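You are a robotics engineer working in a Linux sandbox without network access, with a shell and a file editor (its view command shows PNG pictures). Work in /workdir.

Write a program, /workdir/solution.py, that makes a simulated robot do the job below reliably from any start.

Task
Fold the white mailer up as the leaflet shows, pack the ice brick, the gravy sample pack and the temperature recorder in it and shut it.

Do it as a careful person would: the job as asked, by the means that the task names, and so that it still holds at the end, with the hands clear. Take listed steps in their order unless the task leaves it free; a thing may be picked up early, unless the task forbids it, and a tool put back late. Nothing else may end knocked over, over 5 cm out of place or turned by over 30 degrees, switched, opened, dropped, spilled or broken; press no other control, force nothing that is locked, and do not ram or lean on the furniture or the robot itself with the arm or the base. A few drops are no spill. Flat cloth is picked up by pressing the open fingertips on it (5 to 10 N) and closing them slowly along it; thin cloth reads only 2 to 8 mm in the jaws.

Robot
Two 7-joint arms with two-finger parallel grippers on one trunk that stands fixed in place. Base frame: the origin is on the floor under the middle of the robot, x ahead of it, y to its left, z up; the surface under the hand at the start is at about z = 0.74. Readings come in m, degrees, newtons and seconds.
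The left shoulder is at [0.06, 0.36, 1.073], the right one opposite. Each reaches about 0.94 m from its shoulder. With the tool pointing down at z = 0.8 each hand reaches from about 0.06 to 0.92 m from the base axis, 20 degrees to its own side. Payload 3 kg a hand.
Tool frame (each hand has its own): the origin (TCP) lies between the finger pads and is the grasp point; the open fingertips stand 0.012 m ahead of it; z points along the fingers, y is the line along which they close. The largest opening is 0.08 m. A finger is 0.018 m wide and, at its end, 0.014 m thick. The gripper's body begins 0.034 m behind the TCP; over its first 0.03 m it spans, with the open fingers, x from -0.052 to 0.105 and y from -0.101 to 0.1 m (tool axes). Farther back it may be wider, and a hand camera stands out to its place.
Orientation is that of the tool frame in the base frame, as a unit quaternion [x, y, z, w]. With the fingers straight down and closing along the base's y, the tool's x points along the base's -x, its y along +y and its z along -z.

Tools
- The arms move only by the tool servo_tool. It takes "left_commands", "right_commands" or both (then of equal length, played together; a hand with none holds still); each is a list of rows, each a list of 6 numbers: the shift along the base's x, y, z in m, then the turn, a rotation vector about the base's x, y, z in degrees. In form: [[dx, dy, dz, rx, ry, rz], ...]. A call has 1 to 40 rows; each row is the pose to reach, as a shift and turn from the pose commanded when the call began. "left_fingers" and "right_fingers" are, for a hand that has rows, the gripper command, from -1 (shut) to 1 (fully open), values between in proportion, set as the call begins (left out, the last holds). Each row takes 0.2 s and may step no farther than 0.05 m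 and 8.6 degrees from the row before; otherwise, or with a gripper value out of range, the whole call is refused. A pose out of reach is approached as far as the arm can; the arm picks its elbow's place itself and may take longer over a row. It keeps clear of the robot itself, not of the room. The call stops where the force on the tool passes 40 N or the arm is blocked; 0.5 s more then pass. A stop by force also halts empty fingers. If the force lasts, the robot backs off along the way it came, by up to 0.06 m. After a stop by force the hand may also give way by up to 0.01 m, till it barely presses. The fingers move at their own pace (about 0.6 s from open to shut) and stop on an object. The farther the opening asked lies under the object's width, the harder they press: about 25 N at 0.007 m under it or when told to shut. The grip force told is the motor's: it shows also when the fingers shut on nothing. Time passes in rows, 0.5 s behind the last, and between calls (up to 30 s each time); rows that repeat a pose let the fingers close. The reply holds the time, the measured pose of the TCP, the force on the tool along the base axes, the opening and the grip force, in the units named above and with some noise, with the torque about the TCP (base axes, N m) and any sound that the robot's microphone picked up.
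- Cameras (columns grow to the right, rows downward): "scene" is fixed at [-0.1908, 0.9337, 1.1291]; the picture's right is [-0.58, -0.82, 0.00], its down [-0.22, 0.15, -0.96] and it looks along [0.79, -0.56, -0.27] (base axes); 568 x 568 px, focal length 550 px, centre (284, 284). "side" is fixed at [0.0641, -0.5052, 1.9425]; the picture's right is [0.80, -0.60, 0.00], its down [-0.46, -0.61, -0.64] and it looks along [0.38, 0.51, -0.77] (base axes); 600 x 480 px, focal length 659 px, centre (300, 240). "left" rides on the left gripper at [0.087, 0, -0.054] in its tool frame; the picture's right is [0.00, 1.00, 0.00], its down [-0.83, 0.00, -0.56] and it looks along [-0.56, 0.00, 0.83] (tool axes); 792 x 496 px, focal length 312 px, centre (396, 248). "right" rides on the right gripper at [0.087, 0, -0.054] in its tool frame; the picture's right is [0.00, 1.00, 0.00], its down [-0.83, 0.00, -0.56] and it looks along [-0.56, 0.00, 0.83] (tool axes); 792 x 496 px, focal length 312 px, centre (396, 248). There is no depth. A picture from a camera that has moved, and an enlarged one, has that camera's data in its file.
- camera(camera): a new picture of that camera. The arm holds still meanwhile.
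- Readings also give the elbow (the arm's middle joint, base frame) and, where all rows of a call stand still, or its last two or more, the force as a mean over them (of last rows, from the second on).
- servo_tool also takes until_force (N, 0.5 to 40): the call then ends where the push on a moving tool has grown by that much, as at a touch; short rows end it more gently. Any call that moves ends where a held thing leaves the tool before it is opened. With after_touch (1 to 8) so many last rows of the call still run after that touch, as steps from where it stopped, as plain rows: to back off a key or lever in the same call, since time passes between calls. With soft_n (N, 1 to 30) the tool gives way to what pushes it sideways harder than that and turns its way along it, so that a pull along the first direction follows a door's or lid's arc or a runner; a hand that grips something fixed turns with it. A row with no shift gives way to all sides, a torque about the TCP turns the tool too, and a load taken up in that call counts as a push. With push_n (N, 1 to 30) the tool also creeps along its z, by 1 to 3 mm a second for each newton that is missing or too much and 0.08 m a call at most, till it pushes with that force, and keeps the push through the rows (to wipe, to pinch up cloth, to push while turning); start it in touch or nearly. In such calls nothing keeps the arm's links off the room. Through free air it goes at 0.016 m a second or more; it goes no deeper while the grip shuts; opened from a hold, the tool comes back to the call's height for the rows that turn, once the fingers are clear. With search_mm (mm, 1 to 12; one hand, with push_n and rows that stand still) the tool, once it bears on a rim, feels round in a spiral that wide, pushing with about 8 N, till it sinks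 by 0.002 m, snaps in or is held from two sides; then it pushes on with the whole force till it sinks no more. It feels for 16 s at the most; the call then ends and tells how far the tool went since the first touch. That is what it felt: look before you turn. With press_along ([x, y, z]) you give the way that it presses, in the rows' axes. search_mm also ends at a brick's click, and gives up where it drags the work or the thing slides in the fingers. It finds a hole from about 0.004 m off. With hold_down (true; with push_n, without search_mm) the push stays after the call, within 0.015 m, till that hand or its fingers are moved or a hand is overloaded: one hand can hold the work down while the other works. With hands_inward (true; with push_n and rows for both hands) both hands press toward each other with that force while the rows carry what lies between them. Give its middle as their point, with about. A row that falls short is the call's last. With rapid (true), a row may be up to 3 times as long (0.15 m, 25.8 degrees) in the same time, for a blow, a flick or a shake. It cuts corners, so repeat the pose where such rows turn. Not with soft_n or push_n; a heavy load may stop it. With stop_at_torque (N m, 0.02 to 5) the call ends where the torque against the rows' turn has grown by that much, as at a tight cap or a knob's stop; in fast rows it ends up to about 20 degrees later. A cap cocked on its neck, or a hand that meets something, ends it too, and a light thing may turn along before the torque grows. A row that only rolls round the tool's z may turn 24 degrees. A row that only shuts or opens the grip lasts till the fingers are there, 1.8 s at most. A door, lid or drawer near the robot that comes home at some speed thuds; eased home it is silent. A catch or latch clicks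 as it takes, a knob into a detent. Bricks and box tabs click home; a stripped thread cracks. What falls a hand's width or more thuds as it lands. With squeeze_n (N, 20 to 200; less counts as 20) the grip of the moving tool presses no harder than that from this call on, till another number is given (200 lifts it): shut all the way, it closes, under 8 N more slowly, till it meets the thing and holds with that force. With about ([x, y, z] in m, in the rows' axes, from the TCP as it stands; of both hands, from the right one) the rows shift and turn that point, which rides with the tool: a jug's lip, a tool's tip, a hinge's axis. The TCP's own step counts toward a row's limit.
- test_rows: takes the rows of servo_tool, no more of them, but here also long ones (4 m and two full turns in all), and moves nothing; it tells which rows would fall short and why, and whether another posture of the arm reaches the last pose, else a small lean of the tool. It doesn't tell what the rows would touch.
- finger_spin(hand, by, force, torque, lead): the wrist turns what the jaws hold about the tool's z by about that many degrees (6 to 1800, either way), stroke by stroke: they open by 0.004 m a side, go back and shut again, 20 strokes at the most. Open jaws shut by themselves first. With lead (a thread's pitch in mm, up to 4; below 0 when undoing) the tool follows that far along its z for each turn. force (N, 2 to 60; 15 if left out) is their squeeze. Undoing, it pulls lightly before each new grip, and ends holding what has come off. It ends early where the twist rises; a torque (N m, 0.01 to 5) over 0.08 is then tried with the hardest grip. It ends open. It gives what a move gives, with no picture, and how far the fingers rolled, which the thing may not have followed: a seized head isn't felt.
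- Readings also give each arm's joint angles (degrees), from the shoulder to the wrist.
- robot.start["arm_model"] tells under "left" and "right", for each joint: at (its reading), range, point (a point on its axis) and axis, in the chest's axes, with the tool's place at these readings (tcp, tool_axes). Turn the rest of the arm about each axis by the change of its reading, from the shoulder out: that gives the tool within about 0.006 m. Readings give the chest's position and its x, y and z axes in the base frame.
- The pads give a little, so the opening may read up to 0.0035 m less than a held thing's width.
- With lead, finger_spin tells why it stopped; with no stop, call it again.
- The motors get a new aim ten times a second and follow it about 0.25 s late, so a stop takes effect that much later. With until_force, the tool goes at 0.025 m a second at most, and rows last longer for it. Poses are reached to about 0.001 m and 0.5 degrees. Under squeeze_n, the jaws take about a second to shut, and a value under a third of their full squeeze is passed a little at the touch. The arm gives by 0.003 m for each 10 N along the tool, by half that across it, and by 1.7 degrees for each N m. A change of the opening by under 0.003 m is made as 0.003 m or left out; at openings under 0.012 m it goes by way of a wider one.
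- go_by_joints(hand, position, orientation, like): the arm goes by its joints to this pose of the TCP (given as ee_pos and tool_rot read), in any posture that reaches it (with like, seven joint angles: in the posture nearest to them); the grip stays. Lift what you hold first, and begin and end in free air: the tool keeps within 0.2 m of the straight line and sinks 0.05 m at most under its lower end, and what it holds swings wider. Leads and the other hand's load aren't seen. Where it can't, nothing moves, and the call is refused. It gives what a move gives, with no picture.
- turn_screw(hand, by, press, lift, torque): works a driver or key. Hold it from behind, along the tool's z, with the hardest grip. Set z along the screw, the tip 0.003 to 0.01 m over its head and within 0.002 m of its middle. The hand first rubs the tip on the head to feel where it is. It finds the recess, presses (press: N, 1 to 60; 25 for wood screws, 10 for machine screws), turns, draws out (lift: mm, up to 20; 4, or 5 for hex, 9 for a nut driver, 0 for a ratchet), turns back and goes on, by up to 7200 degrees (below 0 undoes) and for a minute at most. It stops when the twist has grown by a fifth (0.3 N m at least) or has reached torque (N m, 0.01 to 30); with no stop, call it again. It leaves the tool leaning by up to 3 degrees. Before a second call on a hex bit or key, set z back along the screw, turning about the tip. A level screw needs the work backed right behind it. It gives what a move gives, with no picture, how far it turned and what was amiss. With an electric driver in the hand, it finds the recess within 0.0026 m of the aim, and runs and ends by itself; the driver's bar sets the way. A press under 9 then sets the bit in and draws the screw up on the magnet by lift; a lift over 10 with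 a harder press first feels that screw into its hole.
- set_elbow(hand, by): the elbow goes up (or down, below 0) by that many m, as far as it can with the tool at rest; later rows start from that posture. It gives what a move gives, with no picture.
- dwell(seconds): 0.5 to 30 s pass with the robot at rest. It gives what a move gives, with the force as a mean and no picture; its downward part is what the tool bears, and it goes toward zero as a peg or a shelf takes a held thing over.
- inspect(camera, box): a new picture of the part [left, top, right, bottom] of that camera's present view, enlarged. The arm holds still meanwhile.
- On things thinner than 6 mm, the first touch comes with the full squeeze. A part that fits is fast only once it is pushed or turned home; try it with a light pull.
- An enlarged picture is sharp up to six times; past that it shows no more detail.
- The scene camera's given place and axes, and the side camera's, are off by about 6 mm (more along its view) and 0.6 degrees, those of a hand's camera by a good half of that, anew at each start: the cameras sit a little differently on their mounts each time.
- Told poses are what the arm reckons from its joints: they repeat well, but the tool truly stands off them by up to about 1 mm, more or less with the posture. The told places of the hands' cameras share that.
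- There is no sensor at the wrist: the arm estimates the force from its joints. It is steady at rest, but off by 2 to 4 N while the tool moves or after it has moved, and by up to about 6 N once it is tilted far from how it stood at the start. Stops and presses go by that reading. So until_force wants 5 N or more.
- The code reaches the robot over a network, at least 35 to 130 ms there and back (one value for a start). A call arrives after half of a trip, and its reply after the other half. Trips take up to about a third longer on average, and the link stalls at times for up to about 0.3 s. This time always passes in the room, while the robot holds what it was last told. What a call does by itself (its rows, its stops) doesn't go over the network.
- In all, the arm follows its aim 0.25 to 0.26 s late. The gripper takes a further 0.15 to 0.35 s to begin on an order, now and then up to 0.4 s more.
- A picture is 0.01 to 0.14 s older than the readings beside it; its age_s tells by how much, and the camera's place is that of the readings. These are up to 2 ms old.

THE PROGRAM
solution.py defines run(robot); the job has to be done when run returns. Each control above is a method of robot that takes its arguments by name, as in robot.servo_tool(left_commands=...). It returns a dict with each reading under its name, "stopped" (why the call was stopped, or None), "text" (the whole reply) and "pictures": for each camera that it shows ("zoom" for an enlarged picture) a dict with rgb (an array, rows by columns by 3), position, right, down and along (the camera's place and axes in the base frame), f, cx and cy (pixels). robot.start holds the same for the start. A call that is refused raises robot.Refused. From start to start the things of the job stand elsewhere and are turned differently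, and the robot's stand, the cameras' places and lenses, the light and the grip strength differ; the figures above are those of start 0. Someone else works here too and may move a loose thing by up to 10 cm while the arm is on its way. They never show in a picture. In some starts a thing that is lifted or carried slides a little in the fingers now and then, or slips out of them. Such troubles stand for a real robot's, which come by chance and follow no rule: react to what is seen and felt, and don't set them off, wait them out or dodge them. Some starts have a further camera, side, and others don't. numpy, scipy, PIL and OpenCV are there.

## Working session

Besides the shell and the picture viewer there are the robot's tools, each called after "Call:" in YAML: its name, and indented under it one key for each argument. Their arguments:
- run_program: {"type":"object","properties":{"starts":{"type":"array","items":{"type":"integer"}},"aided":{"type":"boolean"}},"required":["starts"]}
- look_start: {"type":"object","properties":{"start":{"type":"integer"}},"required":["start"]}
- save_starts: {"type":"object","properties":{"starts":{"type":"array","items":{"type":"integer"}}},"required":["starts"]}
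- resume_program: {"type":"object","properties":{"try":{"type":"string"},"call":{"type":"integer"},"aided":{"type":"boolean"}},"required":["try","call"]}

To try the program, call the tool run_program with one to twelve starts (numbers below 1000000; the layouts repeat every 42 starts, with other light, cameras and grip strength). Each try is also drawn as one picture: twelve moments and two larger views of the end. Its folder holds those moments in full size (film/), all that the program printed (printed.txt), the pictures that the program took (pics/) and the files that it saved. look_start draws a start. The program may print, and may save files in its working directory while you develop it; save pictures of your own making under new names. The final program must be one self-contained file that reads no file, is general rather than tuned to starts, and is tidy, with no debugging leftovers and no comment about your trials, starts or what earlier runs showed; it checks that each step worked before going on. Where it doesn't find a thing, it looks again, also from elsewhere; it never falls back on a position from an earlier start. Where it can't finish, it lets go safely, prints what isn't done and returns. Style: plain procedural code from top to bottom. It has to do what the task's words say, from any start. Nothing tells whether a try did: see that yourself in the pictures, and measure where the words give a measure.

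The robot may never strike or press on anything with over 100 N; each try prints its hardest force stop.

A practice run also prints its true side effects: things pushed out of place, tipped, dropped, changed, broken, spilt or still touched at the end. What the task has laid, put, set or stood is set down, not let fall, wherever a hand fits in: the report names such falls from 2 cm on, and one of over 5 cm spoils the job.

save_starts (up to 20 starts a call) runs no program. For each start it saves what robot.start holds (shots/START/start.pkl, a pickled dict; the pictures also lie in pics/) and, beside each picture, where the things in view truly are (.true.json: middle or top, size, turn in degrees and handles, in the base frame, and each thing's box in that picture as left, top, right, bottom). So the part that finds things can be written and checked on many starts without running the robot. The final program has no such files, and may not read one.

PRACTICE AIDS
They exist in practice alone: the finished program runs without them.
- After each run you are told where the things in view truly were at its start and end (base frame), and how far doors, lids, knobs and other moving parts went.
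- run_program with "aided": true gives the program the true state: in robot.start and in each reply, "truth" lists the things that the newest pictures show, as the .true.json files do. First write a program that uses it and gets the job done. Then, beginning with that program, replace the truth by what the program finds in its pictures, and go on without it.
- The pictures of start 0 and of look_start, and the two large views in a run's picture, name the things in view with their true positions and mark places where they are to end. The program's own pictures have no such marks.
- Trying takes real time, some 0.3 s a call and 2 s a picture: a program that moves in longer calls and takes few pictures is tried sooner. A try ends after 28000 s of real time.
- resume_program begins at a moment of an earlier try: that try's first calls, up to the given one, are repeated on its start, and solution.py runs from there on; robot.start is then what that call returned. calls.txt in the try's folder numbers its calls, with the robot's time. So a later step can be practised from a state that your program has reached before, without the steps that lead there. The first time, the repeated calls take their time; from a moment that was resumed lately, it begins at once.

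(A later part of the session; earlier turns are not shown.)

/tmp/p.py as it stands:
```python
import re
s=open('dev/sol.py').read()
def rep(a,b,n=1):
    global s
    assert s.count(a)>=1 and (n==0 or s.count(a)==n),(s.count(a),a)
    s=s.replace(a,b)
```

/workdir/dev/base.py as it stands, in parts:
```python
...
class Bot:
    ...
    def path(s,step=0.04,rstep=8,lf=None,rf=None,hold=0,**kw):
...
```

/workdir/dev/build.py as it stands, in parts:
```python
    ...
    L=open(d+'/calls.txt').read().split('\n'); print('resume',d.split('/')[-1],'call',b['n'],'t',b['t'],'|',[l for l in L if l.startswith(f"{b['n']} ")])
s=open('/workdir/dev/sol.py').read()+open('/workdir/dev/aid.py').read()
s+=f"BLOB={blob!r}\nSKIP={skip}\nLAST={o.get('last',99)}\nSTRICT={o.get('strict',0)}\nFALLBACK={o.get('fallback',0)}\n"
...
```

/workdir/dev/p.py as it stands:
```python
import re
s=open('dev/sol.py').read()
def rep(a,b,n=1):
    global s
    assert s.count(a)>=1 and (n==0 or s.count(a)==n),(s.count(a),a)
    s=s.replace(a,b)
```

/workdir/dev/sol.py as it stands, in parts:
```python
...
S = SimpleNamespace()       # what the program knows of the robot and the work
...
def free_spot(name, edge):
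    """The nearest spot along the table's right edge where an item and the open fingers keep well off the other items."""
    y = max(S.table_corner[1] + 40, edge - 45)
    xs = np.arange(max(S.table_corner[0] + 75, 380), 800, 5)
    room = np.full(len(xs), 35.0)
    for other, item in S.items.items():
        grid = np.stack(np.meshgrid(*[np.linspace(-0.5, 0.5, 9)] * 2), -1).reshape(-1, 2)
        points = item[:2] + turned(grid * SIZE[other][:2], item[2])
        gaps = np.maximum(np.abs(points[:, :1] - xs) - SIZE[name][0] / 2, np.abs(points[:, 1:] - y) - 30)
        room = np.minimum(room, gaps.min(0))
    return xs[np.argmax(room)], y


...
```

```bash
cd /workdir; sed -i 's/room = np.full(len(xs), 35.0)/room = np.full(len(xs), 45.0)/' dev/sol.py; python3 - <<'EOF'
exec(open('/workdir/dev/p.py').read())
rep('''    room = np.full(len(xs), 45.0)
    for other, item in S.items.items():
        grid = np.stack(np.meshgrid(*[np.linspace(-0.5, 0.5, 9)] * 2), -1).reshape(-1, 2)
''','''    room = np.full(len(xs), 45.0)
    grid = np.stack(np.meshgrid(*[np.linspace(-0.5, 0.5, 9)] * 2), -1).reshape(-1, 2)
    for other, item in S.items.items():
''')
open('/workdir/dev/sol.py','w').write(s)
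EOF
OMP_NUM_THREADS=1 timeout 30 python3 dev/park.py | cut -d'|' -f1,3; diff dev/sol_111.py dev/sol.py
```

```text
 0 c[ 384. -496.] e-205 n3 | i459(70) t594(47) g719(46)         
 1 c[ 304. -532.] e-205 n3 | i380(85) t700(55)                  
 2 c[ 376. -560.] e-205 n3 | g796(46) i451(129)                 
 3 c[ 324. -552.] e-205 n3 | t554(40)                           
 4 c[ 300. -492.] e-205 n3 | i380(93) t515(47) g640(46)         
 5 c[ 304. -488.] e-205 n3 | i380(74) t630(71) g755(46)         
 6 c[ 328. -484.] e-205 n3 | g403(171) t528(46) i663(47)        
 7 c[ 320. -488.] e-205 n3 | i395(146) g535(46) t660(46)        
 8 c[ 384. -496.] e-205 n3 | i459(75) g599(46) t724(46)         
 9 c[ 376. -540.] e-205 n3 | g606(54) t731(46)                  
10 c[ 428. -468.] e-205 n3 | g503(170) t628(46) i763(47)        
11 c[ 332. -464.] e-205 n3 | i407(176) t542(47) g667(46)        
12 c[ 384. -472.] e-205 n3 | i459(266) t594(47) g719(46)        
13 c[ 332. -484.] e-205 n3 | g587(46) i407(86) t712(46)         
14 c[ 300. -452.] e-205 n3 | i380(209) g520(46) t645(46)        
15 c[ 428. -516.] e-205 n3 | g503(62) i643(46) t778(47)         
16 c[ 300. -496.] e-205 n3 | g480(65) i620(46) t755(47)         
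17 c[ 324. -536.] e-205 n3 | g519(51) i654(40) t789(47)         
18 c[ 380. -520.] e-205 n3 | i720(61) g455(49)                  
19 c[ 376. -524.] e-205 n3 | i451(87) g591(46) t716(46)         
20 c[ 332. -520.] e-205 n3 | t642(72) i407(76) g767(46)         
21 c[ 380. -520.] e-205 n3 | i455(187) g595(46) t720(46)        
22 c[ 304. -560.] e-205 n3 | t640(55) g765(46)                  
23 c[ 384. -460.] e-205 n3 | i459(182) g599(46) t724(46)        
24 c[ 376. -464.] e-205 n3 | t451(97) i586(47) g726(46)         
25 c[ 328. -512.] e-205 n3 | i403(73) g688(47)                  
26 c[ 300. -552.] e-205 n3 | g755(62) i535(64)                  
27 c[ 328. -472.] e-205 n3 | i403(132) g543(46) t668(46)        
28 c[ 328. -492.] e-205 n3 | t403(118) i538(47) g678(46)        
29 c[ 428. -560.] e-205 n3 | g798(36)                           
30 c[ 328. -488.] e-205 n3 | g403(159) t528(46) i663(47)        
31 c[ 376. -560.] e-205 n3 | g796(38)                           
913,914c913,914
< def move_aside(name, edge):
<     """Lays an item, lengthwise, on a free spot near the table's right edge."""
---
> def free_spot(name, edge):
>     """The nearest spot along the table's right edge where an item and the open fingers keep well off the other items."""
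916c916,927
<     xs = np.arange(max(S.table_corner[0] + 75, 380), 790, 10)
---
>     xs = np.arange(max(S.table_corner[0] + 75, 380), 800, 5)
>     room = np.full(len(xs), 45.0)
>     grid = np.stack(np.meshgrid(*[np.linspace(-0.5, 0.5, 9)] * 2), -1).reshape(-1, 2)
>     for other, item in S.items.items():
>         points = item[:2] + turned(grid * SIZE[other][:2], item[2])
>         gaps = np.maximum(np.abs(points[:, :1] - xs) - SIZE[name][0] / 2, np.abs(points[:, 1:] - y) - 30)
>         room = np.minimum(room, gaps.min(0))
>     return xs[np.argmax(room)], y
> 
> 
> def move_aside(name, edge):
>     """Lays an item, lengthwise, on a free spot."""
919,920c930
<     room = [min([135] + [np.linalg.norm(item[:2] - (x, y)) for item in S.items.values()]) for x in xs]
<     x = xs[np.argmax(room - 0.01 * xs)]
---
>     x, y = free_spot(name, edge)
```

```bash
cd /workdir; cp dev/sol.py solution.py; cp dev/sol.py dev/sol_112.py; python3 -m py_compile solution.py && echo ok
```

```text
ok
```

Call:
run_program:
  starts: [225,212,227,239,232,220,228,208]

```text
start 225: the program ran to its end; ended at 163 s after 80 calls; force stops 0; side effects: none; picture: runs/112_start225/film.png
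truly, at the start (base frame, m): white mailer middle [0.535, 0.204, 0.741], turned -102.0 degrees; ice brick middle [0.819, -0.145, 0.748], turned -64.0 degrees; white mailer inside top [0.539, 0.203, 0.743], turned -102.0 degrees; gravy sample pack middle [0.634, -0.21, 0.748], turned -178.0 degrees; temperature recorder middle [0.493, -0.129, 0.748], turned -150.0 degrees; white mailer front wall middle [0.444, 0.223, 0.741], turned to 0.0 degrees (shut 90.0, open 0.0); white mailer back wall middle [0.627, 0.185, 0.741], turned to -0.0 degrees (shut 90.0, open 0.0); white mailer right outer wall middle [0.508, 0.074, 0.741], turned to -0.0 degrees (shut 90.0, open 0.0); white mailer right front ear middle [0.42, 0.104, 0.741], turned to -0.0 degrees (shut 90.0, open 0.0); white mailer right back ear middle [0.601, 0.066, 0.741], turned to 0.0 degrees (shut 90.0, open 0.0); white mailer right wall top middle [0.5, 0.037, 0.741], turned to 0.0 degrees (shut 90.0, open 0.0); white mailer left outer wall middle [0.563, 0.334, 0.741], turned to -0.0 degrees (shut 90.0, open 0.0); white mailer left front ear middle [0.47, 0.342, 0.741], turned to -0.0 degrees (shut 90.0, open 0.0); white mailer left back ear middle [0.651, 0.304, 0.741], turned to 0.0 degrees (shut 90.0, open 0.0); white mailer right inner wall middle [0.493, 0.0, 0.741], turned to 0.0 degrees (shut 90.0, open 0.0); white mailer left wall top middle [0.571, 0.371, 0.741], turned to 0.0 degrees (shut 90.0, open 0.0)
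truly, at the end (base frame, m): white mailer middle [0.535, 0.204, 0.741], turned -102.0 degrees; ice brick middle [0.821, -0.145, 0.748], turned -64.0 degrees; white mailer inside top [0.539, 0.203, 0.743], turned -102.0 degrees; gravy sample pack middle [0.507, -0.25, 0.748], turned -180.0 degrees; temperature recorder middle [0.493, -0.129, 0.748], turned -150.0 degrees; white mailer left front ear middle [0.47, 0.342, 0.741], turned to -0.0 degrees (shut 90.0, open 0.0); white mailer left inner wall middle [0.578, 0.407, 0.741], turned to 0.0 degrees (shut 90.0, open 0.0); white mailer left wall top middle [0.571, 0.371, 0.741], turned to 0.0 degrees (shut 90.0, open 0.0); white mailer left outer wall middle [0.563, 0.334, 0.741], turned to -0.0 degrees (shut 90.0, open 0.0); white mailer front wall middle [0.444, 0.223, 0.741], turned to 0.0 degrees (shut 90.0, open 0.0); white mailer left back ear middle [0.651, 0.304, 0.741], turned to 0.0 degrees (shut 90.0, open 0.0); white mailer back wall middle [0.627, 0.185, 0.741], turned to -0.0 degrees (shut 90.0, open 0.0); white mailer left lid wing middle [0.74, 0.276, 0.741], turned to 0.0 degrees (shut 90.0, open 0.0); white mailer right front ear middle [0.42, 0.104, 0.741], turned to -0.0 degrees (shut 90.0, open 0.0)
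truly, parts that move: white mailer front wall turns from 90 (shut) to 0 (open) degrees: 0 at the start, 0 to 0 on the way, 0 at the end; white mailer back wall turns from 90 (shut) to 0 (open) degrees: -0 at the start, -0 to -0 on the way, -0 at the end; white mailer right outer wall turns from 90 (shut) to 0 (open) degrees: -0 at the start, -0 to -0 on the way, -0 at the end; white mailer right front ear turns from 90 (shut) to 0 (open) degrees: -0 at the start, -0 to -0 on the way, -0 at the end; white mailer right back ear turns from 90 (shut) to 0 (open) degrees: 0 at the start, 0 to 0 on the way, 0 at the end; white mailer right wall top turns from 90 (shut) to 0 (open) degrees: 0 at the start, 0 to 0 on the way, 0 at the end; white mailer left outer wall turns from 90 (shut) to 0 (open) degrees: -0 at the start, -0 to -0 on the way, -0 at the end; white mailer left front ear turns from 90 (shut) to 0 (open) degrees: -0 at the start, -0 to -0 on the way, -0 at the end
Setback: stopped in row 3 (right hand): the held thing left the tool; the commanded pose is now the measured one
Setback: the right hand cannot get there
Setback: the right hand cannot get there
Setback: the right hand cannot get there
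Setback: the right hand cannot get there
Stopped: five attempts failed. Not done: making room, the front wall, the back crease, the back wall, the right ears, the left ears, the left outer wall, the right outer wall, the right inner wall, the left inner wall, standing the tray for packing, packing the ice brick, packing the gravy sample pack, packing the temperature recorder, settling the contents, the tuck flap, the right wing, the left wing, shutting the lid.

start 212: the program ran to its end; ended at 1152 s after 454 calls; force stops 0; side effects: none; picture: runs/112_start212/film.png
truly, at the start (base frame, m): white mailer middle [0.548, 0.176, 0.741], turned -122.0 degrees; ice brick middle [0.575, -0.138, 0.748], turned 76.0 degrees; white mailer inside top [0.551, 0.174, 0.743], turned -122.0 degrees; gravy sample pack middle [0.445, -0.204, 0.748], turned 70.0 degrees; temperature recorder middle [0.67, -0.254, 0.748], turned -46.0 degrees; white mailer left back ear middle [0.69, 0.231, 0.741], turned to 0.0 degrees (shut 90.0, open 0.0); white mailer back wall middle [0.628, 0.127, 0.741], turned to -0.0 degrees (shut 90.0, open 0.0); white mailer left outer wall middle [0.618, 0.289, 0.741], turned to -0.0 degrees (shut 90.0, open 0.0); white mailer right inner wall middle [0.439, -0.002, 0.741], turned to 0.0 degrees (shut 90.0, open 0.0); white mailer left wall top middle [0.637, 0.321, 0.741], turned to 0.0 degrees (shut 90.0, open 0.0); white mailer left lid wing middle [0.765, 0.175, 0.741], turned to 0.0 degrees (shut 90.0, open 0.0); white mailer lid middle [0.706, 0.079, 0.741], turned to -0.0 degrees (shut 90.0, open 0.0); white mailer right lid wing middle [0.647, -0.017, 0.741], turned to 0.0 degrees (shut 90.0, open 0.0); white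 mailer right back ear middle [0.563, 0.024, 0.741], turned to 0.0 degrees (shut 90.0, open 0.0); white mailer left inner wall middle [0.657, 0.353, 0.741], turned to 0.0 degrees (shut 90.0, open 0.0); white mailer right wall top middle [0.459, 0.03, 0.741], turned to 0.0 degrees (shut 90.0, open 0.0)
truly, at the end (base frame, m): white mailer middle [0.554, 0.082, 0.741], turned -91.0 degrees; ice brick middle [0.557, 0.111, 0.751], turned 1.0 degrees; white mailer inside top [0.558, 0.082, 0.743], turned -91.0 degrees; gravy sample pack middle [0.554, 0.055, 0.751], turned -1.0 degrees; temperature recorder middle [0.558, 0.083, 0.768], turned 0.0 degrees; white mailer left wall top middle [0.556, 0.178, 0.811], turned to 88.5 degrees (shut 90.0, open 0.0); white mailer left front ear middle [0.523, 0.178, 0.775], turned to 89.5 degrees (shut 90.0, open 0.0); white mailer left outer wall middle [0.556, 0.181, 0.776], turned to 89.6 degrees (shut 90.0, open 0.0); white mailer left inner wall middle [0.556, 0.174, 0.777], turned to 90.9 degrees (shut 90.0, open 0.0); white mailer left lid wing middle [0.557, 0.168, 0.783], turned to 92.8 degrees (shut 90.0, open 0.0); white mailer left back ear middle [0.588, 0.177, 0.774], turned to 89.5 degrees (shut 90.0, open 0.0); white mailer lid middle [0.554, 0.082, 0.808], turned to 91.3 degrees (shut 90.0, open 0.0); white mailer front wall middle [0.495, 0.084, 0.776], turned to 89.3 degrees (shut 90.0, open 0.0); white mailer tuck flap middle [0.498, 0.084, 0.775], turned to 88.4 degrees (shut 90.0, open 0.0)
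truly, parts that move: white mailer left back ear turns from 90 (shut) to 0 (open) degrees: 0 at the start, -55.2 to 137.6 on the way, 89.5 at the end; white mailer back wall turns from 90 (shut) to 0 (open) degrees: -0 at the start, -0 to 155.1 on the way, 91 at the end; white mailer left outer wall turns from 90 (shut) to 0 (open) degrees: -0 at the start, -0.8 to 90.4 on the way, 89.6 at the end; white mailer right inner wall turns from 90 (shut) to 0 (open) degrees: 0 at the start, 0 to 110.2 on the way, 92.4 at the end; white mailer left wall top turns from 90 (shut) to 0 (open) degrees: 0 at the start, -0.5 to 99.6 on the way, 88.5 at the end; white mailer left lid wing turns from 90 (shut) to 0 (open) degrees: 0 at the start, 0 to 156.1 on the way, 92.8 at the end; white mailer lid turns from 90 (shut) to 0 (open) degrees: -0 at the start, -1.2 to 91.3 on the way, 91.3 at the end; white mailer right lid wing turns from 90 (shut) to 0 (open) degrees: 0 at the start, -1.6 to 156.8 on the way, 93.1 at the end
The mailer is folded, packed and shut.

start 227: the program ran to its end; ended at 1154 s after 463 calls; force stops 0; side effects: none; picture: runs/112_start227/film.png
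truly, at the start (base frame, m): white mailer middle [0.561, 0.145, 0.741], turned -100.0 degrees; ice brick middle [0.391, -0.159, 0.748], turned 107.0 degrees; white mailer inside top [0.565, 0.144, 0.743], turned -100.0 degrees; gravy sample pack middle [0.539, -0.188, 0.748], turned 69.0 degrees; temperature recorder middle [0.7, -0.154, 0.748], turned -15.0 degrees; white mailer front wall middle [0.469, 0.161, 0.741], turned to 0.0 degrees (shut 90.0, open 0.0); white mailer left front ear middle [0.491, 0.28, 0.741], turned to -0.0 degrees (shut 90.0, open 0.0); white mailer left outer wall middle [0.583, 0.276, 0.741], turned to -0.0 degrees (shut 90.0, open 0.0); white mailer left wall top middle [0.59, 0.313, 0.741], turned to 0.0 degrees (shut 90.0, open 0.0); white mailer right front ear middle [0.449, 0.041, 0.741], turned to -0.0 degrees (shut 90.0, open 0.0); white mailer back wall middle [0.653, 0.129, 0.741], turned to -0.0 degrees (shut 90.0, open 0.0); white mailer left back ear middle [0.672, 0.248, 0.741], turned to 0.0 degrees (shut 90.0, open 0.0); white mailer left inner wall middle [0.596, 0.35, 0.741], turned to 0.0 degrees (shut 90.0, open 0.0); white mailer right outer wall middle [0.538, 0.014, 0.741], turned to -0.0 degrees (shut 90.0, open 0.0); white mailer right wall top middle [0.532, -0.024, 0.741], turned to 0.0 degrees (shut 90.0, open 0.0); white mailer right back ear middle [0.631, 0.009, 0.741], turned to 0.0 degrees (shut 90.0, open 0.0)
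truly, at the end (base frame, m): white mailer middle [0.522, 0.084, 0.741], turned -92.0 degrees; ice brick middle [0.525, 0.112, 0.751], turned 0.0 degrees; white mailer inside top [0.526, 0.084, 0.743], turned -92.0 degrees; gravy sample pack middle [0.522, 0.054, 0.751], turned -2.0 degrees; temperature recorder middle [0.525, 0.083, 0.768], turned -2.0 degrees; white mailer left wall top middle [0.524, 0.179, 0.811], turned to 89.2 degrees (shut 90.0, open 0.0); white mailer left front ear middle [0.491, 0.18, 0.775], turned to 89.5 degrees (shut 90.0, open 0.0); white mailer left outer wall middle [0.524, 0.182, 0.776], turned to 89.6 degrees (shut 90.0, open 0.0); white mailer left inner wall middle [0.524, 0.175, 0.777], turned to 90.2 degrees (shut 90.0, open 0.0); white mailer left lid wing middle [0.525, 0.169, 0.783], turned to 93.6 degrees (shut 90.0, open 0.0); white mailer left back ear middle [0.556, 0.178, 0.774], turned to 89.5 degrees (shut 90.0, open 0.0); white mailer lid middle [0.522, 0.084, 0.808], turned to 91.4 degrees (shut 90.0, open 0.0); white mailer front wall middle [0.462, 0.086, 0.776], turned to 89.4 degrees (shut 90.0, open 0.0); white mailer tuck flap middle [0.465, 0.086, 0.775], turned to 88.2 degrees (shut 90.0, open 0.0); white mailer back wall middle [0.58, 0.082, 0.776], turned to 90.9 degrees (shut 90.0, open 0.0)
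truly, parts that move: white mailer front wall turns from 90 (shut) to 0 (open) degrees: 0 at the start, 0 to 108.1 on the way, 89.4 at the end; white mailer left front ear turns from 90 (shut) to 0 (open) degrees: -0 at the start, -0 to 146 on the way, 89.5 at the end; white mailer left outer wall turns from 90 (shut) to 0 (open) degrees: -0 at the start, -0.3 to 90.4 on the way, 89.6 at the end; white mailer left wall top turns from 90 (shut) to 0 (open) degrees: 0 at the start, -0.5 to 99.6 on the way, 89.2 at the end; white mailer right front ear turns from 90 (shut) to 0 (open) degrees: -0 at the start, -0 to 142.8 on the way, 89.5 at the end; white mailer back wall turns from 90 (shut) to 0 (open) degrees: -0 at the start, -0 to 155.4 on the way, 90.9 at the end; white mailer left back ear turns from 90 (shut) to 0 (open) degrees: 0 at the start, -56.1 to 138.5 on the way, 89.5 at the end; white mailer left inner wall turns from 90 (shut) to 0 (open) degrees: 0 at the start, 0 to 105.9 on the way, 90.2 at the end
The fingers met something over the ice brick.
The mailer is folded, packed and shut.

start 239: the program ran to its end; ended at 1291 s after 572 calls; force stops 0; side effects: gravy sample was dropped, not set down; gravy sample pack was let fall 8 cm into its place; picture: runs/112_start239/film.png
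truly, at the start (base frame, m): white mailer middle [0.568, 0.082, 0.741], turned -109.0 degrees; ice brick middle [0.56, -0.287, 0.748], turned 135.0 degrees; white mailer inside top [0.571, 0.081, 0.743], turned -109.0 degrees; gravy sample pack middle [0.814, -0.18, 0.748], turned 63.0 degrees; temperature recorder middle [0.7, -0.242, 0.748], turned -93.0 degrees; white mailer left wall top middle [0.623, 0.243, 0.741], turned to 0.0 degrees (shut 90.0, open 0.0); white mailer left back ear middle [0.694, 0.167, 0.741], turned to 0.0 degrees (shut 90.0, open 0.0); white mailer left outer wall middle [0.611, 0.208, 0.741], turned to -0.0 degrees (shut 90.0, open 0.0); white mailer left inner wall middle [0.636, 0.279, 0.741], turned to 0.0 degrees (shut 90.0, open 0.0); white mailer left lid wing middle [0.78, 0.128, 0.741], turned to 0.0 degrees (shut 90.0, open 0.0); white mailer left front ear middle [0.52, 0.227, 0.741], turned to -0.0 degrees (shut 90.0, open 0.0); white mailer back wall middle [0.656, 0.051, 0.741], turned to -0.0 degrees (shut 90.0, open 0.0); white mailer lid middle [0.743, 0.021, 0.741], turned to -0.0 degrees (shut 90.0, open 0.0); white mailer front wall middle [0.479, 0.112, 0.741], turned to 0.0 degrees (shut 90.0, open 0.0); white mailer right inner wall middle [0.5, -0.115, 0.741], turned to 0.0 degrees (shut 90.0, open 0.0); white mailer tuck flap middle [0.826, -0.007, 0.741], turned to -0.0 degrees (shut 90.0, open 0.0)
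truly, at the end (base frame, m): white mailer middle [0.543, 0.251, 0.741], turned -90.0 degrees; ice brick middle [0.545, 0.28, 0.751], turned -180.0 degrees; white mailer inside top [0.547, 0.251, 0.743], turned -90.0 degrees; gravy sample pack middle [0.538, 0.206, 0.751], turned 1.0 degrees; temperature recorder middle [0.701, -0.25, 0.748], turned 180.0 degrees; white mailer left lid wing middle [0.6, 0.363, 0.868], turned to 4.7 degrees (shut 90.0, open 0.0); white mailer tuck flap middle [0.603, 0.251, 0.956], turned to 0.0 degrees (shut 90.0, open 0.0); white mailer left wall top middle [0.543, 0.346, 0.811], turned to 89.6 degrees (shut 90.0, open 0.0); white mailer lid middle [0.602, 0.251, 0.868], turned to 0.4 degrees (shut 90.0, open 0.0); white mailer left front ear middle [0.509, 0.345, 0.775], turned to 89.5 degrees (shut 90.0, open 0.0); white mailer left outer wall middle [0.543, 0.349, 0.776], turned to 89.6 degrees (shut 90.0, open 0.0); white mailer left inner wall middle [0.543, 0.342, 0.777], turned to 89.8 degrees (shut 90.0, open 0.0); white mailer left back ear middle [0.575, 0.346, 0.775], turned to 89.5 degrees (shut 90.0, open 0.0); white mailer front wall middle [0.483, 0.25, 0.776], turned to 89.0 degrees (shut 90.0, open 0.0); white mailer back wall middle [0.602, 0.251, 0.776], turned to 89.6 degrees (shut 90.0, open 0.0); white mailer right lid wing middle [0.603, 0.138, 0.868], turned to 0.5 degrees (shut 90.0, open 0.0)
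truly, parts that move: white mailer left wall top turns from 90 (shut) to 0 (open) degrees: 0 at the start, -0.5 to 99.6 on the way, 89.6 at the end; white mailer left back ear turns from 90 (shut) to 0 (open) degrees: 0 at the start, -55.7 to 136.9 on the way, 89.5 at the end; white mailer left outer wall turns from 90 (shut) to 0 (open) degrees: -0 at the start, -0.6 to 90.4 on the way, 89.6 at the end; white mailer left inner wall turns from 90 (shut) to 0 (open) degrees: 0 at the start, 0 to 108.5 on the way, 89.8 at the end; white mailer left lid wing turns from 90 (shut) to 0 (open) degrees: 0 at the start, 0 to 18.1 on the way, 4.7 at the end; white mailer left front ear turns from 90 (shut) to 0 (open) degrees: -0 at the start, -0 to 146.5 on the way, 89.5 at the end; white mailer back wall turns from 90 (shut) to 0 (open) degrees: -0 at the start, -0 to 155.3 on the way, 89.6 at the end; white mailer lid turns from 90 (shut) to 0 (open) degrees: -0 at the start, -0.2 to 2.3 on the way, 0.4 at the end
Setback: stopped in row 10 (right hand): the held thing left the tool; the commanded pose is now the measured one
Setback: stopped in row 13 (right hand): the held thing left the tool; the commanded pose is now the measured one
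Setback: the gravy sample pack is not to be found
Setback: the gravy sample pack is not to be found
Setback: the gravy sample pack is not to be found
Stopped: five attempts failed. Not done: packing the gravy sample pack, packing the temperature recorder, settling the contents, the tuck flap, the right wing, the left wing, shutting the lid.

start 232: the program ran to its end; ended at 1226 s after 485 calls; force stops 0; side effects: none; picture: runs/112_start232/film.png
truly, at the start (base frame, m): white mailer middle [0.444, 0.19, 0.741], turned -123.0 degrees; ice brick middle [0.504, -0.32, 0.748], turned 0.0 degrees; white mailer inside top [0.447, 0.187, 0.743], turned -123.0 degrees; gravy sample pack middle [0.341, -0.143, 0.748], turned 160.0 degrees; temperature recorder middle [0.498, -0.167, 0.748], turned 106.0 degrees; white mailer left back ear middle [0.587, 0.241, 0.741], turned to 0.0 degrees (shut 90.0, open 0.0); white mailer left lid wing middle [0.661, 0.183, 0.741], turned to 0.0 degrees (shut 90.0, open 0.0); white mailer back wall middle [0.522, 0.139, 0.741], turned to -0.0 degrees (shut 90.0, open 0.0); leaflet middle [0.805, 0.357, 0.873], turned -85.0 degrees; white mailer left outer wall middle [0.516, 0.301, 0.741], turned to -0.0 degrees (shut 90.0, open 0.0); white mailer lid middle [0.599, 0.089, 0.741], turned to -0.0 degrees (shut 90.0, open 0.0); white mailer left wall top middle [0.537, 0.333, 0.741], turned to 0.0 degrees (shut 90.0, open 0.0); white mailer left inner wall middle [0.557, 0.364, 0.741], turned to 0.0 degrees (shut 90.0, open 0.0); white mailer right lid wing middle [0.538, -0.006, 0.741], turned to 0.0 degrees (shut 90.0, open 0.0); white mailer tuck flap middle [0.673, 0.04, 0.741], turned to -0.0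 degrees (shut 90.0, open 0.0); white mailer left front ear middle [0.433, 0.342, 0.741], turned to -0.0 degrees (shut 90.0, open 0.0)
truly, at the end (base frame, m): white mailer middle [0.469, 0.083, 0.741], turned -92.0 degrees; ice brick middle [0.473, 0.11, 0.751], turned 0.0 degrees; white mailer inside top [0.473, 0.082, 0.743], turned -92.0 degrees; gravy sample pack middle [0.47, 0.055, 0.751], turned 178.0 degrees; temperature recorder middle [0.473, 0.083, 0.768], turned -2.0 degrees; white mailer left wall top middle [0.472, 0.178, 0.811], turned to 89.2 degrees (shut 90.0, open 0.0); white mailer left outer wall middle [0.473, 0.181, 0.776], turned to 89.6 degrees (shut 90.0, open 0.0); white mailer left front ear middle [0.44, 0.179, 0.775], turned to 89.5 degrees (shut 90.0, open 0.0); white mailer left lid wing middle [0.473, 0.168, 0.783], turned to 92.9 degrees (shut 90.0, open 0.0); white mailer left inner wall middle [0.472, 0.174, 0.777], turned to 90.2 degrees (shut 90.0, open 0.0); white mailer left back ear middle [0.504, 0.177, 0.774], turned to 89.5 degrees (shut 90.0, open 0.0); leaflet middle [0.805, 0.357, 0.873], turned -85.0 degrees; white mailer lid middle [0.47, 0.083, 0.808], turned to 91.3 degrees (shut 90.0, open 0.0); white mailer front wall middle [0.41, 0.085, 0.776], turned to 89.4 degrees (shut 90.0, open 0.0); white mailer tuck flap middle [0.413, 0.084, 0.775], turned to 88.3 degrees (shut 90.0, open 0.0); white mailer back wall middle [0.528, 0.081, 0.776], turned to 91.0 degrees (shut 90.0, open 0.0)
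truly, parts that move: white mailer left back ear turns from 90 (shut) to 0 (open) degrees: 0 at the start, -58 to 140.8 on the way, 89.5 at the end; white mailer left lid wing turns from 90 (shut) to 0 (open) degrees: 0 at the start, 0 to 156.1 on the way, 92.9 at the end; white mailer back wall turns from 90 (shut) to 0 (open) degrees: -0 at the start, -0 to 156 on the way, 91 at the end; white mailer left outer wall turns from 90 (shut) to 0 (open) degrees: -0 at the start, -0.8 to 90.4 on the way, 89.6 at the end; white mailer lid turns from 90 (shut) to 0 (open) degrees: -0 at the start, -0.9 to 91.4 on the way, 91.3 at the end; white mailer left wall top turns from 90 (shut) to 0 (open) degrees: 0 at the start, -0.5 to 99.6 on the way, 89.2 at the end; white mailer left inner wall turns from 90 (shut) to 0 (open) degrees: 0 at the start, 0 to 99.3 on the way, 90.2 at the end; white mailer right lid wing turns from 90 (shut) to 0 (open) degrees: 0 at the start, -7.2 to 156.8 on the way, 93 at the end
The mailer is folded, packed and shut.

start 220: the program ran to its end; ended at 1170 s after 455 calls; force stops 0; side effects: none; picture: runs/112_start220/film.png
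truly, at the start (base frame, m): white mailer middle [0.626, 0.175, 0.741], turned -52.0 degrees; ice brick middle [0.56, -0.026, 0.748], turned 167.0 degrees; white mailer inside top [0.629, 0.177, 0.743], turned -52.0 degrees; gravy sample pack middle [0.547, -0.136, 0.748], turned 18.0 degrees; temperature recorder middle [0.837, -0.057, 0.748], turned 33.0 degrees; white mailer left front ear middle [0.479, 0.214, 0.741], turned to -0.0 degrees (shut 90.0, open 0.0); white mailer left outer wall middle [0.545, 0.28, 0.741], turned to -0.0 degrees (shut 90.0, open 0.0); white mailer left wall top middle [0.522, 0.31, 0.741], turned to 0.0 degrees (shut 90.0, open 0.0); white mailer left inner wall middle [0.499, 0.339, 0.741], turned to 0.0 degrees (shut 90.0, open 0.0); white mailer right front ear middle [0.628, 0.023, 0.741], turned to -0.0 degrees (shut 90.0, open 0.0); white mailer front wall middle [0.553, 0.118, 0.741], turned to 0.0 degrees (shut 90.0, open 0.0); white mailer left back ear middle [0.625, 0.327, 0.741], turned to 0.0 degrees (shut 90.0, open 0.0); white mailer right inner wall middle [0.754, 0.01, 0.741], turned to 0.0 degrees (shut 90.0, open 0.0); white mailer right wall top middle [0.731, 0.04, 0.741], turned to 0.0 degrees (shut 90.0, open 0.0); white mailer right outer wall middle [0.708, 0.07, 0.741], turned to -0.0 degrees (shut 90.0, open 0.0); white mailer back wall middle [0.7, 0.232, 0.741], turned to -0.0 degrees (shut 90.0, open 0.0)
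truly, at the end (base frame, m): white mailer middle [0.553, 0.082, 0.741], turned -90.0 degrees; ice brick middle [0.555, 0.112, 0.751], turned -180.0 degrees; white mailer inside top [0.557, 0.082, 0.743], turned -90.0 degrees; gravy sample pack middle [0.557, 0.055, 0.751], turned 0.0 degrees; temperature recorder middle [0.559, 0.084, 0.768], turned 1.0 degrees; white mailer left wall top middle [0.552, 0.178, 0.811], turned to 89.0 degrees (shut 90.0, open 0.0); white mailer left front ear middle [0.52, 0.177, 0.775], turned to 89.5 degrees (shut 90.0, open 0.0); white mailer left outer wall middle [0.552, 0.181, 0.776], turned to 89.6 degrees (shut 90.0, open 0.0); white mailer left lid wing middle [0.554, 0.168, 0.782], turned to 92.3 degrees (shut 90.0, open 0.0); white mailer left inner wall middle [0.552, 0.174, 0.777], turned to 90.4 degrees (shut 90.0, open 0.0); white mailer left back ear middle [0.584, 0.178, 0.774], turned to 89.5 degrees (shut 90.0, open 0.0); white mailer lid middle [0.553, 0.082, 0.808], turned to 91.3 degrees (shut 90.0, open 0.0); white mailer front wall middle [0.493, 0.082, 0.776], turned to 89.3 degrees (shut 90.0, open 0.0); white mailer tuck flap middle [0.496, 0.082, 0.775], turned to 88.3 degrees (shut 90.0, open 0.0)
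truly, parts that move: white mailer left front ear turns from 90 (shut) to 0 (open) degrees: -0 at the start, -0 to 147.2 on the way, 89.5 at the end; white mailer left outer wall turns from 90 (shut) to 0 (open) degrees: -0 at the start, -0.5 to 90.4 on the way, 89.6 at the end; white mailer left wall top turns from 90 (shut) to 0 (open) degrees: 0 at the start, -0.5 to 99.4 on the way, 89 at the end; white mailer left inner wall turns from 90 (shut) to 0 (open) degrees: 0 at the start, 0 to 107.2 on the way, 90.4 at the end; white mailer right front ear turns from 90 (shut) to 0 (open) degrees: -0 at the start, -0 to 141.8 on the way, 89.5 at the end; white mailer front wall turns from 90 (shut) to 0 (open) degrees: 0 at the start, 0 to 107.9 on the way, 89.3 at the end; white mailer left back ear turns from 90 (shut) to 0 (open) degrees: 0 at the start, -55.1 to 136.1 on the way, 89.5 at the end; white mailer right inner wall turns from 90 (shut) to 0 (open) degrees: 0 at the start, -0.1 to 110 on the way, 92.6 at the end
The mailer is folded, packed and shut.

start 228: the program ran to its end; ended at 1201 s after 481 calls; force stops 0; side effects: none; picture: runs/112_start228/film.png
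truly, at the start (base frame, m): white mailer middle [0.48, 0.222, 0.741], turned -74.0 degrees; ice brick middle [0.464, -0.1, 0.748], turned -51.0 degrees; white mailer inside top [0.483, 0.223, 0.743], turned -74.0 degrees; gravy sample pack middle [0.716, -0.084, 0.748], turned 43.0 degrees; temperature recorder middle [0.583, -0.294, 0.748], turned 127.0 degrees; white mailer left back ear middle [0.534, 0.364, 0.741], turned to 0.0 degrees (shut 90.0, open 0.0); white mailer right inner wall middle [0.538, 0.022, 0.741], turned to 0.0 degrees (shut 90.0, open 0.0); white mailer back wall middle [0.57, 0.248, 0.741], turned to -0.0 degrees (shut 90.0, open 0.0); white mailer left lid wing middle [0.626, 0.382, 0.741], turned to 0.0 degrees (shut 90.0, open 0.0); white mailer left outer wall middle [0.442, 0.35, 0.741], turned to -0.0 degrees (shut 90.0, open 0.0); white mailer lid middle [0.658, 0.274, 0.741], turned to -0.0 degrees (shut 90.0, open 0.0); white mailer left wall top middle [0.432, 0.386, 0.741], turned to 0.0 degrees (shut 90.0, open 0.0); white mailer right wall top middle [0.527, 0.058, 0.741], turned to 0.0 degrees (shut 90.0, open 0.0); white mailer left inner wall middle [0.421, 0.422, 0.741], turned to 0.0 degrees (shut 90.0, open 0.0); white mailer left front ear middle [0.357, 0.313, 0.741], turned to -0.0 degrees (shut 90.0, open 0.0); white mailer tuck flap middle [0.742, 0.299, 0.741], turned to -0.0 degrees (shut 90.0, open 0.0)
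truly, at the end (base frame, m): white mailer middle [0.556, 0.081, 0.741], turned -92.0 degrees; ice brick middle [0.56, 0.109, 0.751], turned 0.0 degrees; white mailer inside top [0.56, 0.081, 0.743], turned -92.0 degrees; gravy sample pack middle [0.558, 0.053, 0.751], turned -2.0 degrees; temperature recorder middle [0.56, 0.081, 0.768], turned 178.0 degrees; white mailer left wall top middle [0.559, 0.177, 0.811], turned to 87.7 degrees (shut 90.0, open 0.0); white mailer left front ear middle [0.526, 0.178, 0.775], turned to 89.5 degrees (shut 90.0, open 0.0); white mailer left outer wall middle [0.56, 0.18, 0.776], turned to 89.6 degrees (shut 90.0, open 0.0); white mailer left inner wall middle [0.559, 0.173, 0.777], turned to 91.7 degrees (shut 90.0, open 0.0); white mailer left lid wing middle [0.56, 0.167, 0.783], turned to 92.9 degrees (shut 90.0, open 0.0); white mailer left back ear middle [0.591, 0.176, 0.774], turned to 89.5 degrees (shut 90.0, open 0.0); white mailer lid middle [0.557, 0.081, 0.808], turned to 91.4 degrees (shut 90.0, open 0.0); white mailer front wall middle [0.497, 0.083, 0.776], turned to 89.4 degrees (shut 90.0, open 0.0); white mailer tuck flap middle [0.5, 0.083, 0.775], turned to 88.3 degrees (shut 90.0, open 0.0)
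truly, parts that move: white mailer left back ear turns from 90 (shut) to 0 (open) degrees: 0 at the start, -54.3 to 139.2 on the way, 89.5 at the end; white mailer right inner wall turns from 90 (shut) to 0 (open) degrees: 0 at the start, 0 to 104.6 on the way, 91 at the end; white mailer back wall turns from 90 (shut) to 0 (open) degrees: -0 at the start, -0.1 to 154.9 on the way, 91 at the end; white mailer left lid wing turns from 90 (shut) to 0 (open) degrees: 0 at the start, 0 to 156.5 on the way, 92.9 at the end; white mailer left outer wall turns from 90 (shut) to 0 (open) degrees: -0 at the start, -0.8 to 90.4 on the way, 89.6 at the end; white mailer lid turns from 90 (shut) to 0 (open) degrees: -0 at the start, -1.6 to 91.4 on the way, 91.4 at the end; white mailer left wall top turns from 90 (shut) to 0 (open) degrees: 0 at the start, -0.5 to 99.7 on the way, 87.7 at the end; white mailer right wall top turns from 90 (shut) to 0 (open) degrees: 0 at the start, 0 to 99.2 on the way, 88.4 at the end
Setback: stopped in row 1 (right hand): the held thing left the tool; the commanded pose is now the measured one
The fingers met something over the gravy sample pack.
The mailer is folded, packed and shut.

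start 208: the program ran to its end; ended at 1138 s after 445 calls; force stops 0; side effects: none; picture: runs/112_start208/film.png
truly, at the start (base frame, m): white mailer middle [0.672, 0.083, 0.741], turned 29.0 degrees; ice brick middle [0.585, -0.21, 0.748], turned 116.0 degrees; white mailer inside top [0.67, 0.086, 0.743], turned 29.0 degrees; gravy sample pack middle [0.728, -0.198, 0.748], turned -45.0 degrees; temperature recorder middle [0.484, -0.155, 0.748], turned 81.0 degrees; white mailer lid middle [0.582, 0.245, 0.741], turned to -0.0 degrees (shut 90.0, open 0.0); white mailer back wall middle [0.627, 0.165, 0.741], turned to -0.0 degrees (shut 90.0, open 0.0); white mailer right lid wing middle [0.681, 0.3, 0.741], turned to 0.0 degrees (shut 90.0, open 0.0); white mailer tuck flap middle [0.539, 0.322, 0.741], turned to -0.0 degrees (shut 90.0, open 0.0); white mailer left lid wing middle [0.484, 0.19, 0.741], turned to 0.0 degrees (shut 90.0, open 0.0); white mailer right back ear middle [0.734, 0.222, 0.741], turned to 0.0 degrees (shut 90.0, open 0.0); white mailer left back ear middle [0.521, 0.105, 0.741], turned to 0.0 degrees (shut 90.0, open 0.0); white mailer right outer wall middle [0.789, 0.148, 0.741], turned to -0.0 degrees (shut 90.0, open 0.0); white mailer left outer wall middle [0.556, 0.018, 0.741], turned to -0.0 degrees (shut 90.0, open 0.0); white mailer right wall top middle [0.822, 0.166, 0.741], turned to 0.0 degrees (shut 90.0, open 0.0); white mailer left wall top middle [0.523, 0.0, 0.741], turned to 0.0 degrees (shut 90.0, open 0.0)
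truly, at the end (base frame, m): white mailer middle [0.554, 0.081, 0.741], turned -91.0 degrees; ice brick middle [0.557, 0.11, 0.751], turned 0.0 degrees; white mailer inside top [0.558, 0.081, 0.743], turned -91.0 degrees; gravy sample pack middle [0.556, 0.055, 0.751], turned -1.0 degrees; temperature recorder middle [0.557, 0.084, 0.768], turned -1.0 degrees; white mailer left wall top middle [0.555, 0.177, 0.811], turned to 87.3 degrees (shut 90.0, open 0.0); white mailer left front ear middle [0.522, 0.177, 0.775], turned to 89.5 degrees (shut 90.0, open 0.0); white mailer left outer wall middle [0.555, 0.18, 0.776], turned to 89.6 degrees (shut 90.0, open 0.0); white mailer left inner wall middle [0.555, 0.173, 0.777], turned to 92.1 degrees (shut 90.0, open 0.0); white mailer left lid wing middle [0.556, 0.167, 0.783], turned to 92.8 degrees (shut 90.0, open 0.0); white mailer left back ear middle [0.587, 0.176, 0.774], turned to 89.5 degrees (shut 90.0, open 0.0); white mailer lid middle [0.554, 0.081, 0.808], turned to 91.4 degrees (shut 90.0, open 0.0); white mailer front wall middle [0.495, 0.082, 0.776], turned to 89.4 degrees (shut 90.0, open 0.0); white mailer tuck flap middle [0.498, 0.082, 0.775], turned to 88.2 degrees (shut 90.0, open 0.0)
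truly, parts that move: white mailer lid turns from 90 (shut) to 0 (open) degrees: -0 at the start, -0.9 to 91.4 on the way, 91.4 at the end; white mailer back wall turns from 90 (shut) to 0 (open) degrees: -0 at the start, -0 to 155.5 on the way, 90.9 at the end; white mailer right lid wing turns from 90 (shut) to 0 (open) degrees: 0 at the start, -4.9 to 156.6 on the way, 93.1 at the end; white mailer tuck flap turns from 90 (shut) to 0 (open) degrees: -0 at the start, -0 to 112.4 on the way, 88.2 at the end; white mailer left lid wing turns from 90 (shut) to 0 (open) degrees: 0 at the start, 0 to 156 on the way, 92.8 at the end; white mailer right back ear turns from 90 (shut) to 0 (open) degrees: 0 at the start, -56.4 to 136.9 on the way, 89.5 at the end; white mailer left back ear turns from 90 (shut) to 0 (open) degrees: 0 at the start, -56.4 to 138.2 on the way, 89.5 at the end; white mailer right outer wall turns from 90 (shut) to 0 (open) degrees: -0 at the start, -4 to 90.4 on the way, 89.6 at the end
The mailer is folded, packed and shut.
```

```bash
cd /workdir; cmp solution.py dev/sol_112.py && echo same; timeout 40 python3 - <<'EOF'
from PIL import Image, ImageDraw
import glob, os
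fs=[(225,f) for f in sorted(glob.glob('runs/112_start225/pics/*.png'))[-5:]]
a=sorted(glob.glob('runs/112_start239/pics/*.png'))
fs+=[(239,f) for f in a[-27:-13:2]+a[-2:]]
fs+=[(s,sorted(glob.glob(f'runs/112_start{s}/pics/*.png'))[-1]) for s in (212,227,232,220,228,208)]
w,h=300,188
out=Image.new('RGB',(w*5,h*4))
for i,(s,f) in enumerate(fs):
    im=Image.open(f).convert('RGB').resize((w,h)); ImageDraw.Draw(im).text((3,3),f'{s} '+os.path.basename(f),fill=(255,255,0)); out.paste(im,(w*(i%5),h*(i//5)))
out.save('dev/s112.png')
EOF
sed -n '24,50p' runs/112_start225/calls.txt | tr '\n' ';'
```

```text
same
24 48.1 s servo_tool;25 48.2 s camera;26 49.5 s servo_tool;27 51.8 s servo_tool;28 53.9 s servo_tool;29 55.1 s servo_tool;30 56.8 s servo_tool;31 57.6 s servo_tool;32 59.3 s servo_tool;33 61.3 s servo_tool;34 65.3 s servo_tool;35 69.4 s servo_tool;36 69.5 s camera;37 73.7 s servo_tool;38 75.4 s servo_tool;39 76.2 s servo_tool;40 77.9 s servo_tool;41 78.7 s servo_tool;42 82.5 s servo_tool;43 87.5 s go_by_joints;44 88.8 s go_by_joints;45 92.8 s servo_tool;46 92.9 s camera;47 97.1 s servo_tool;48 98.7 s servo_tool;49 99.6 s servo_tool;50 101.2 s servo_tool;
```

View /workdir/dev/s112.png

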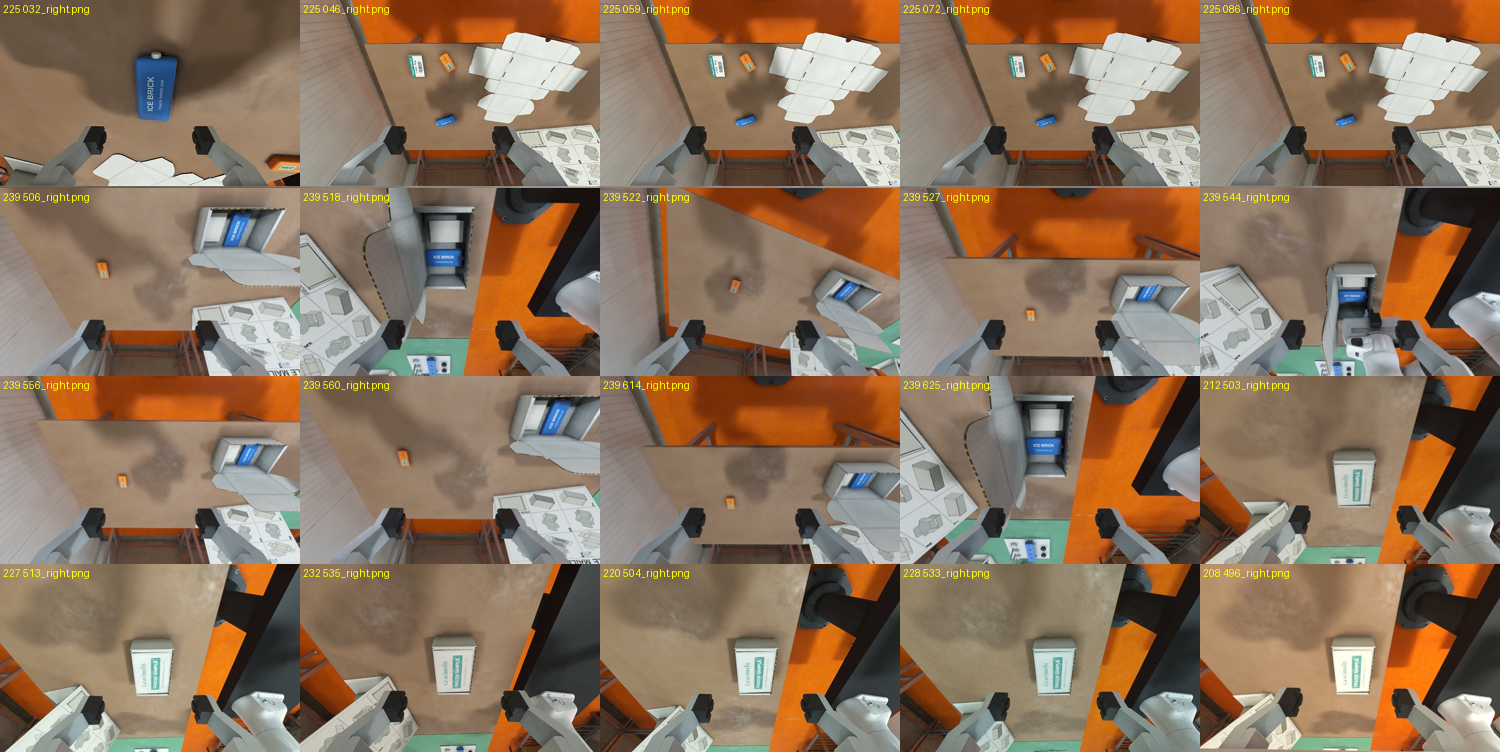

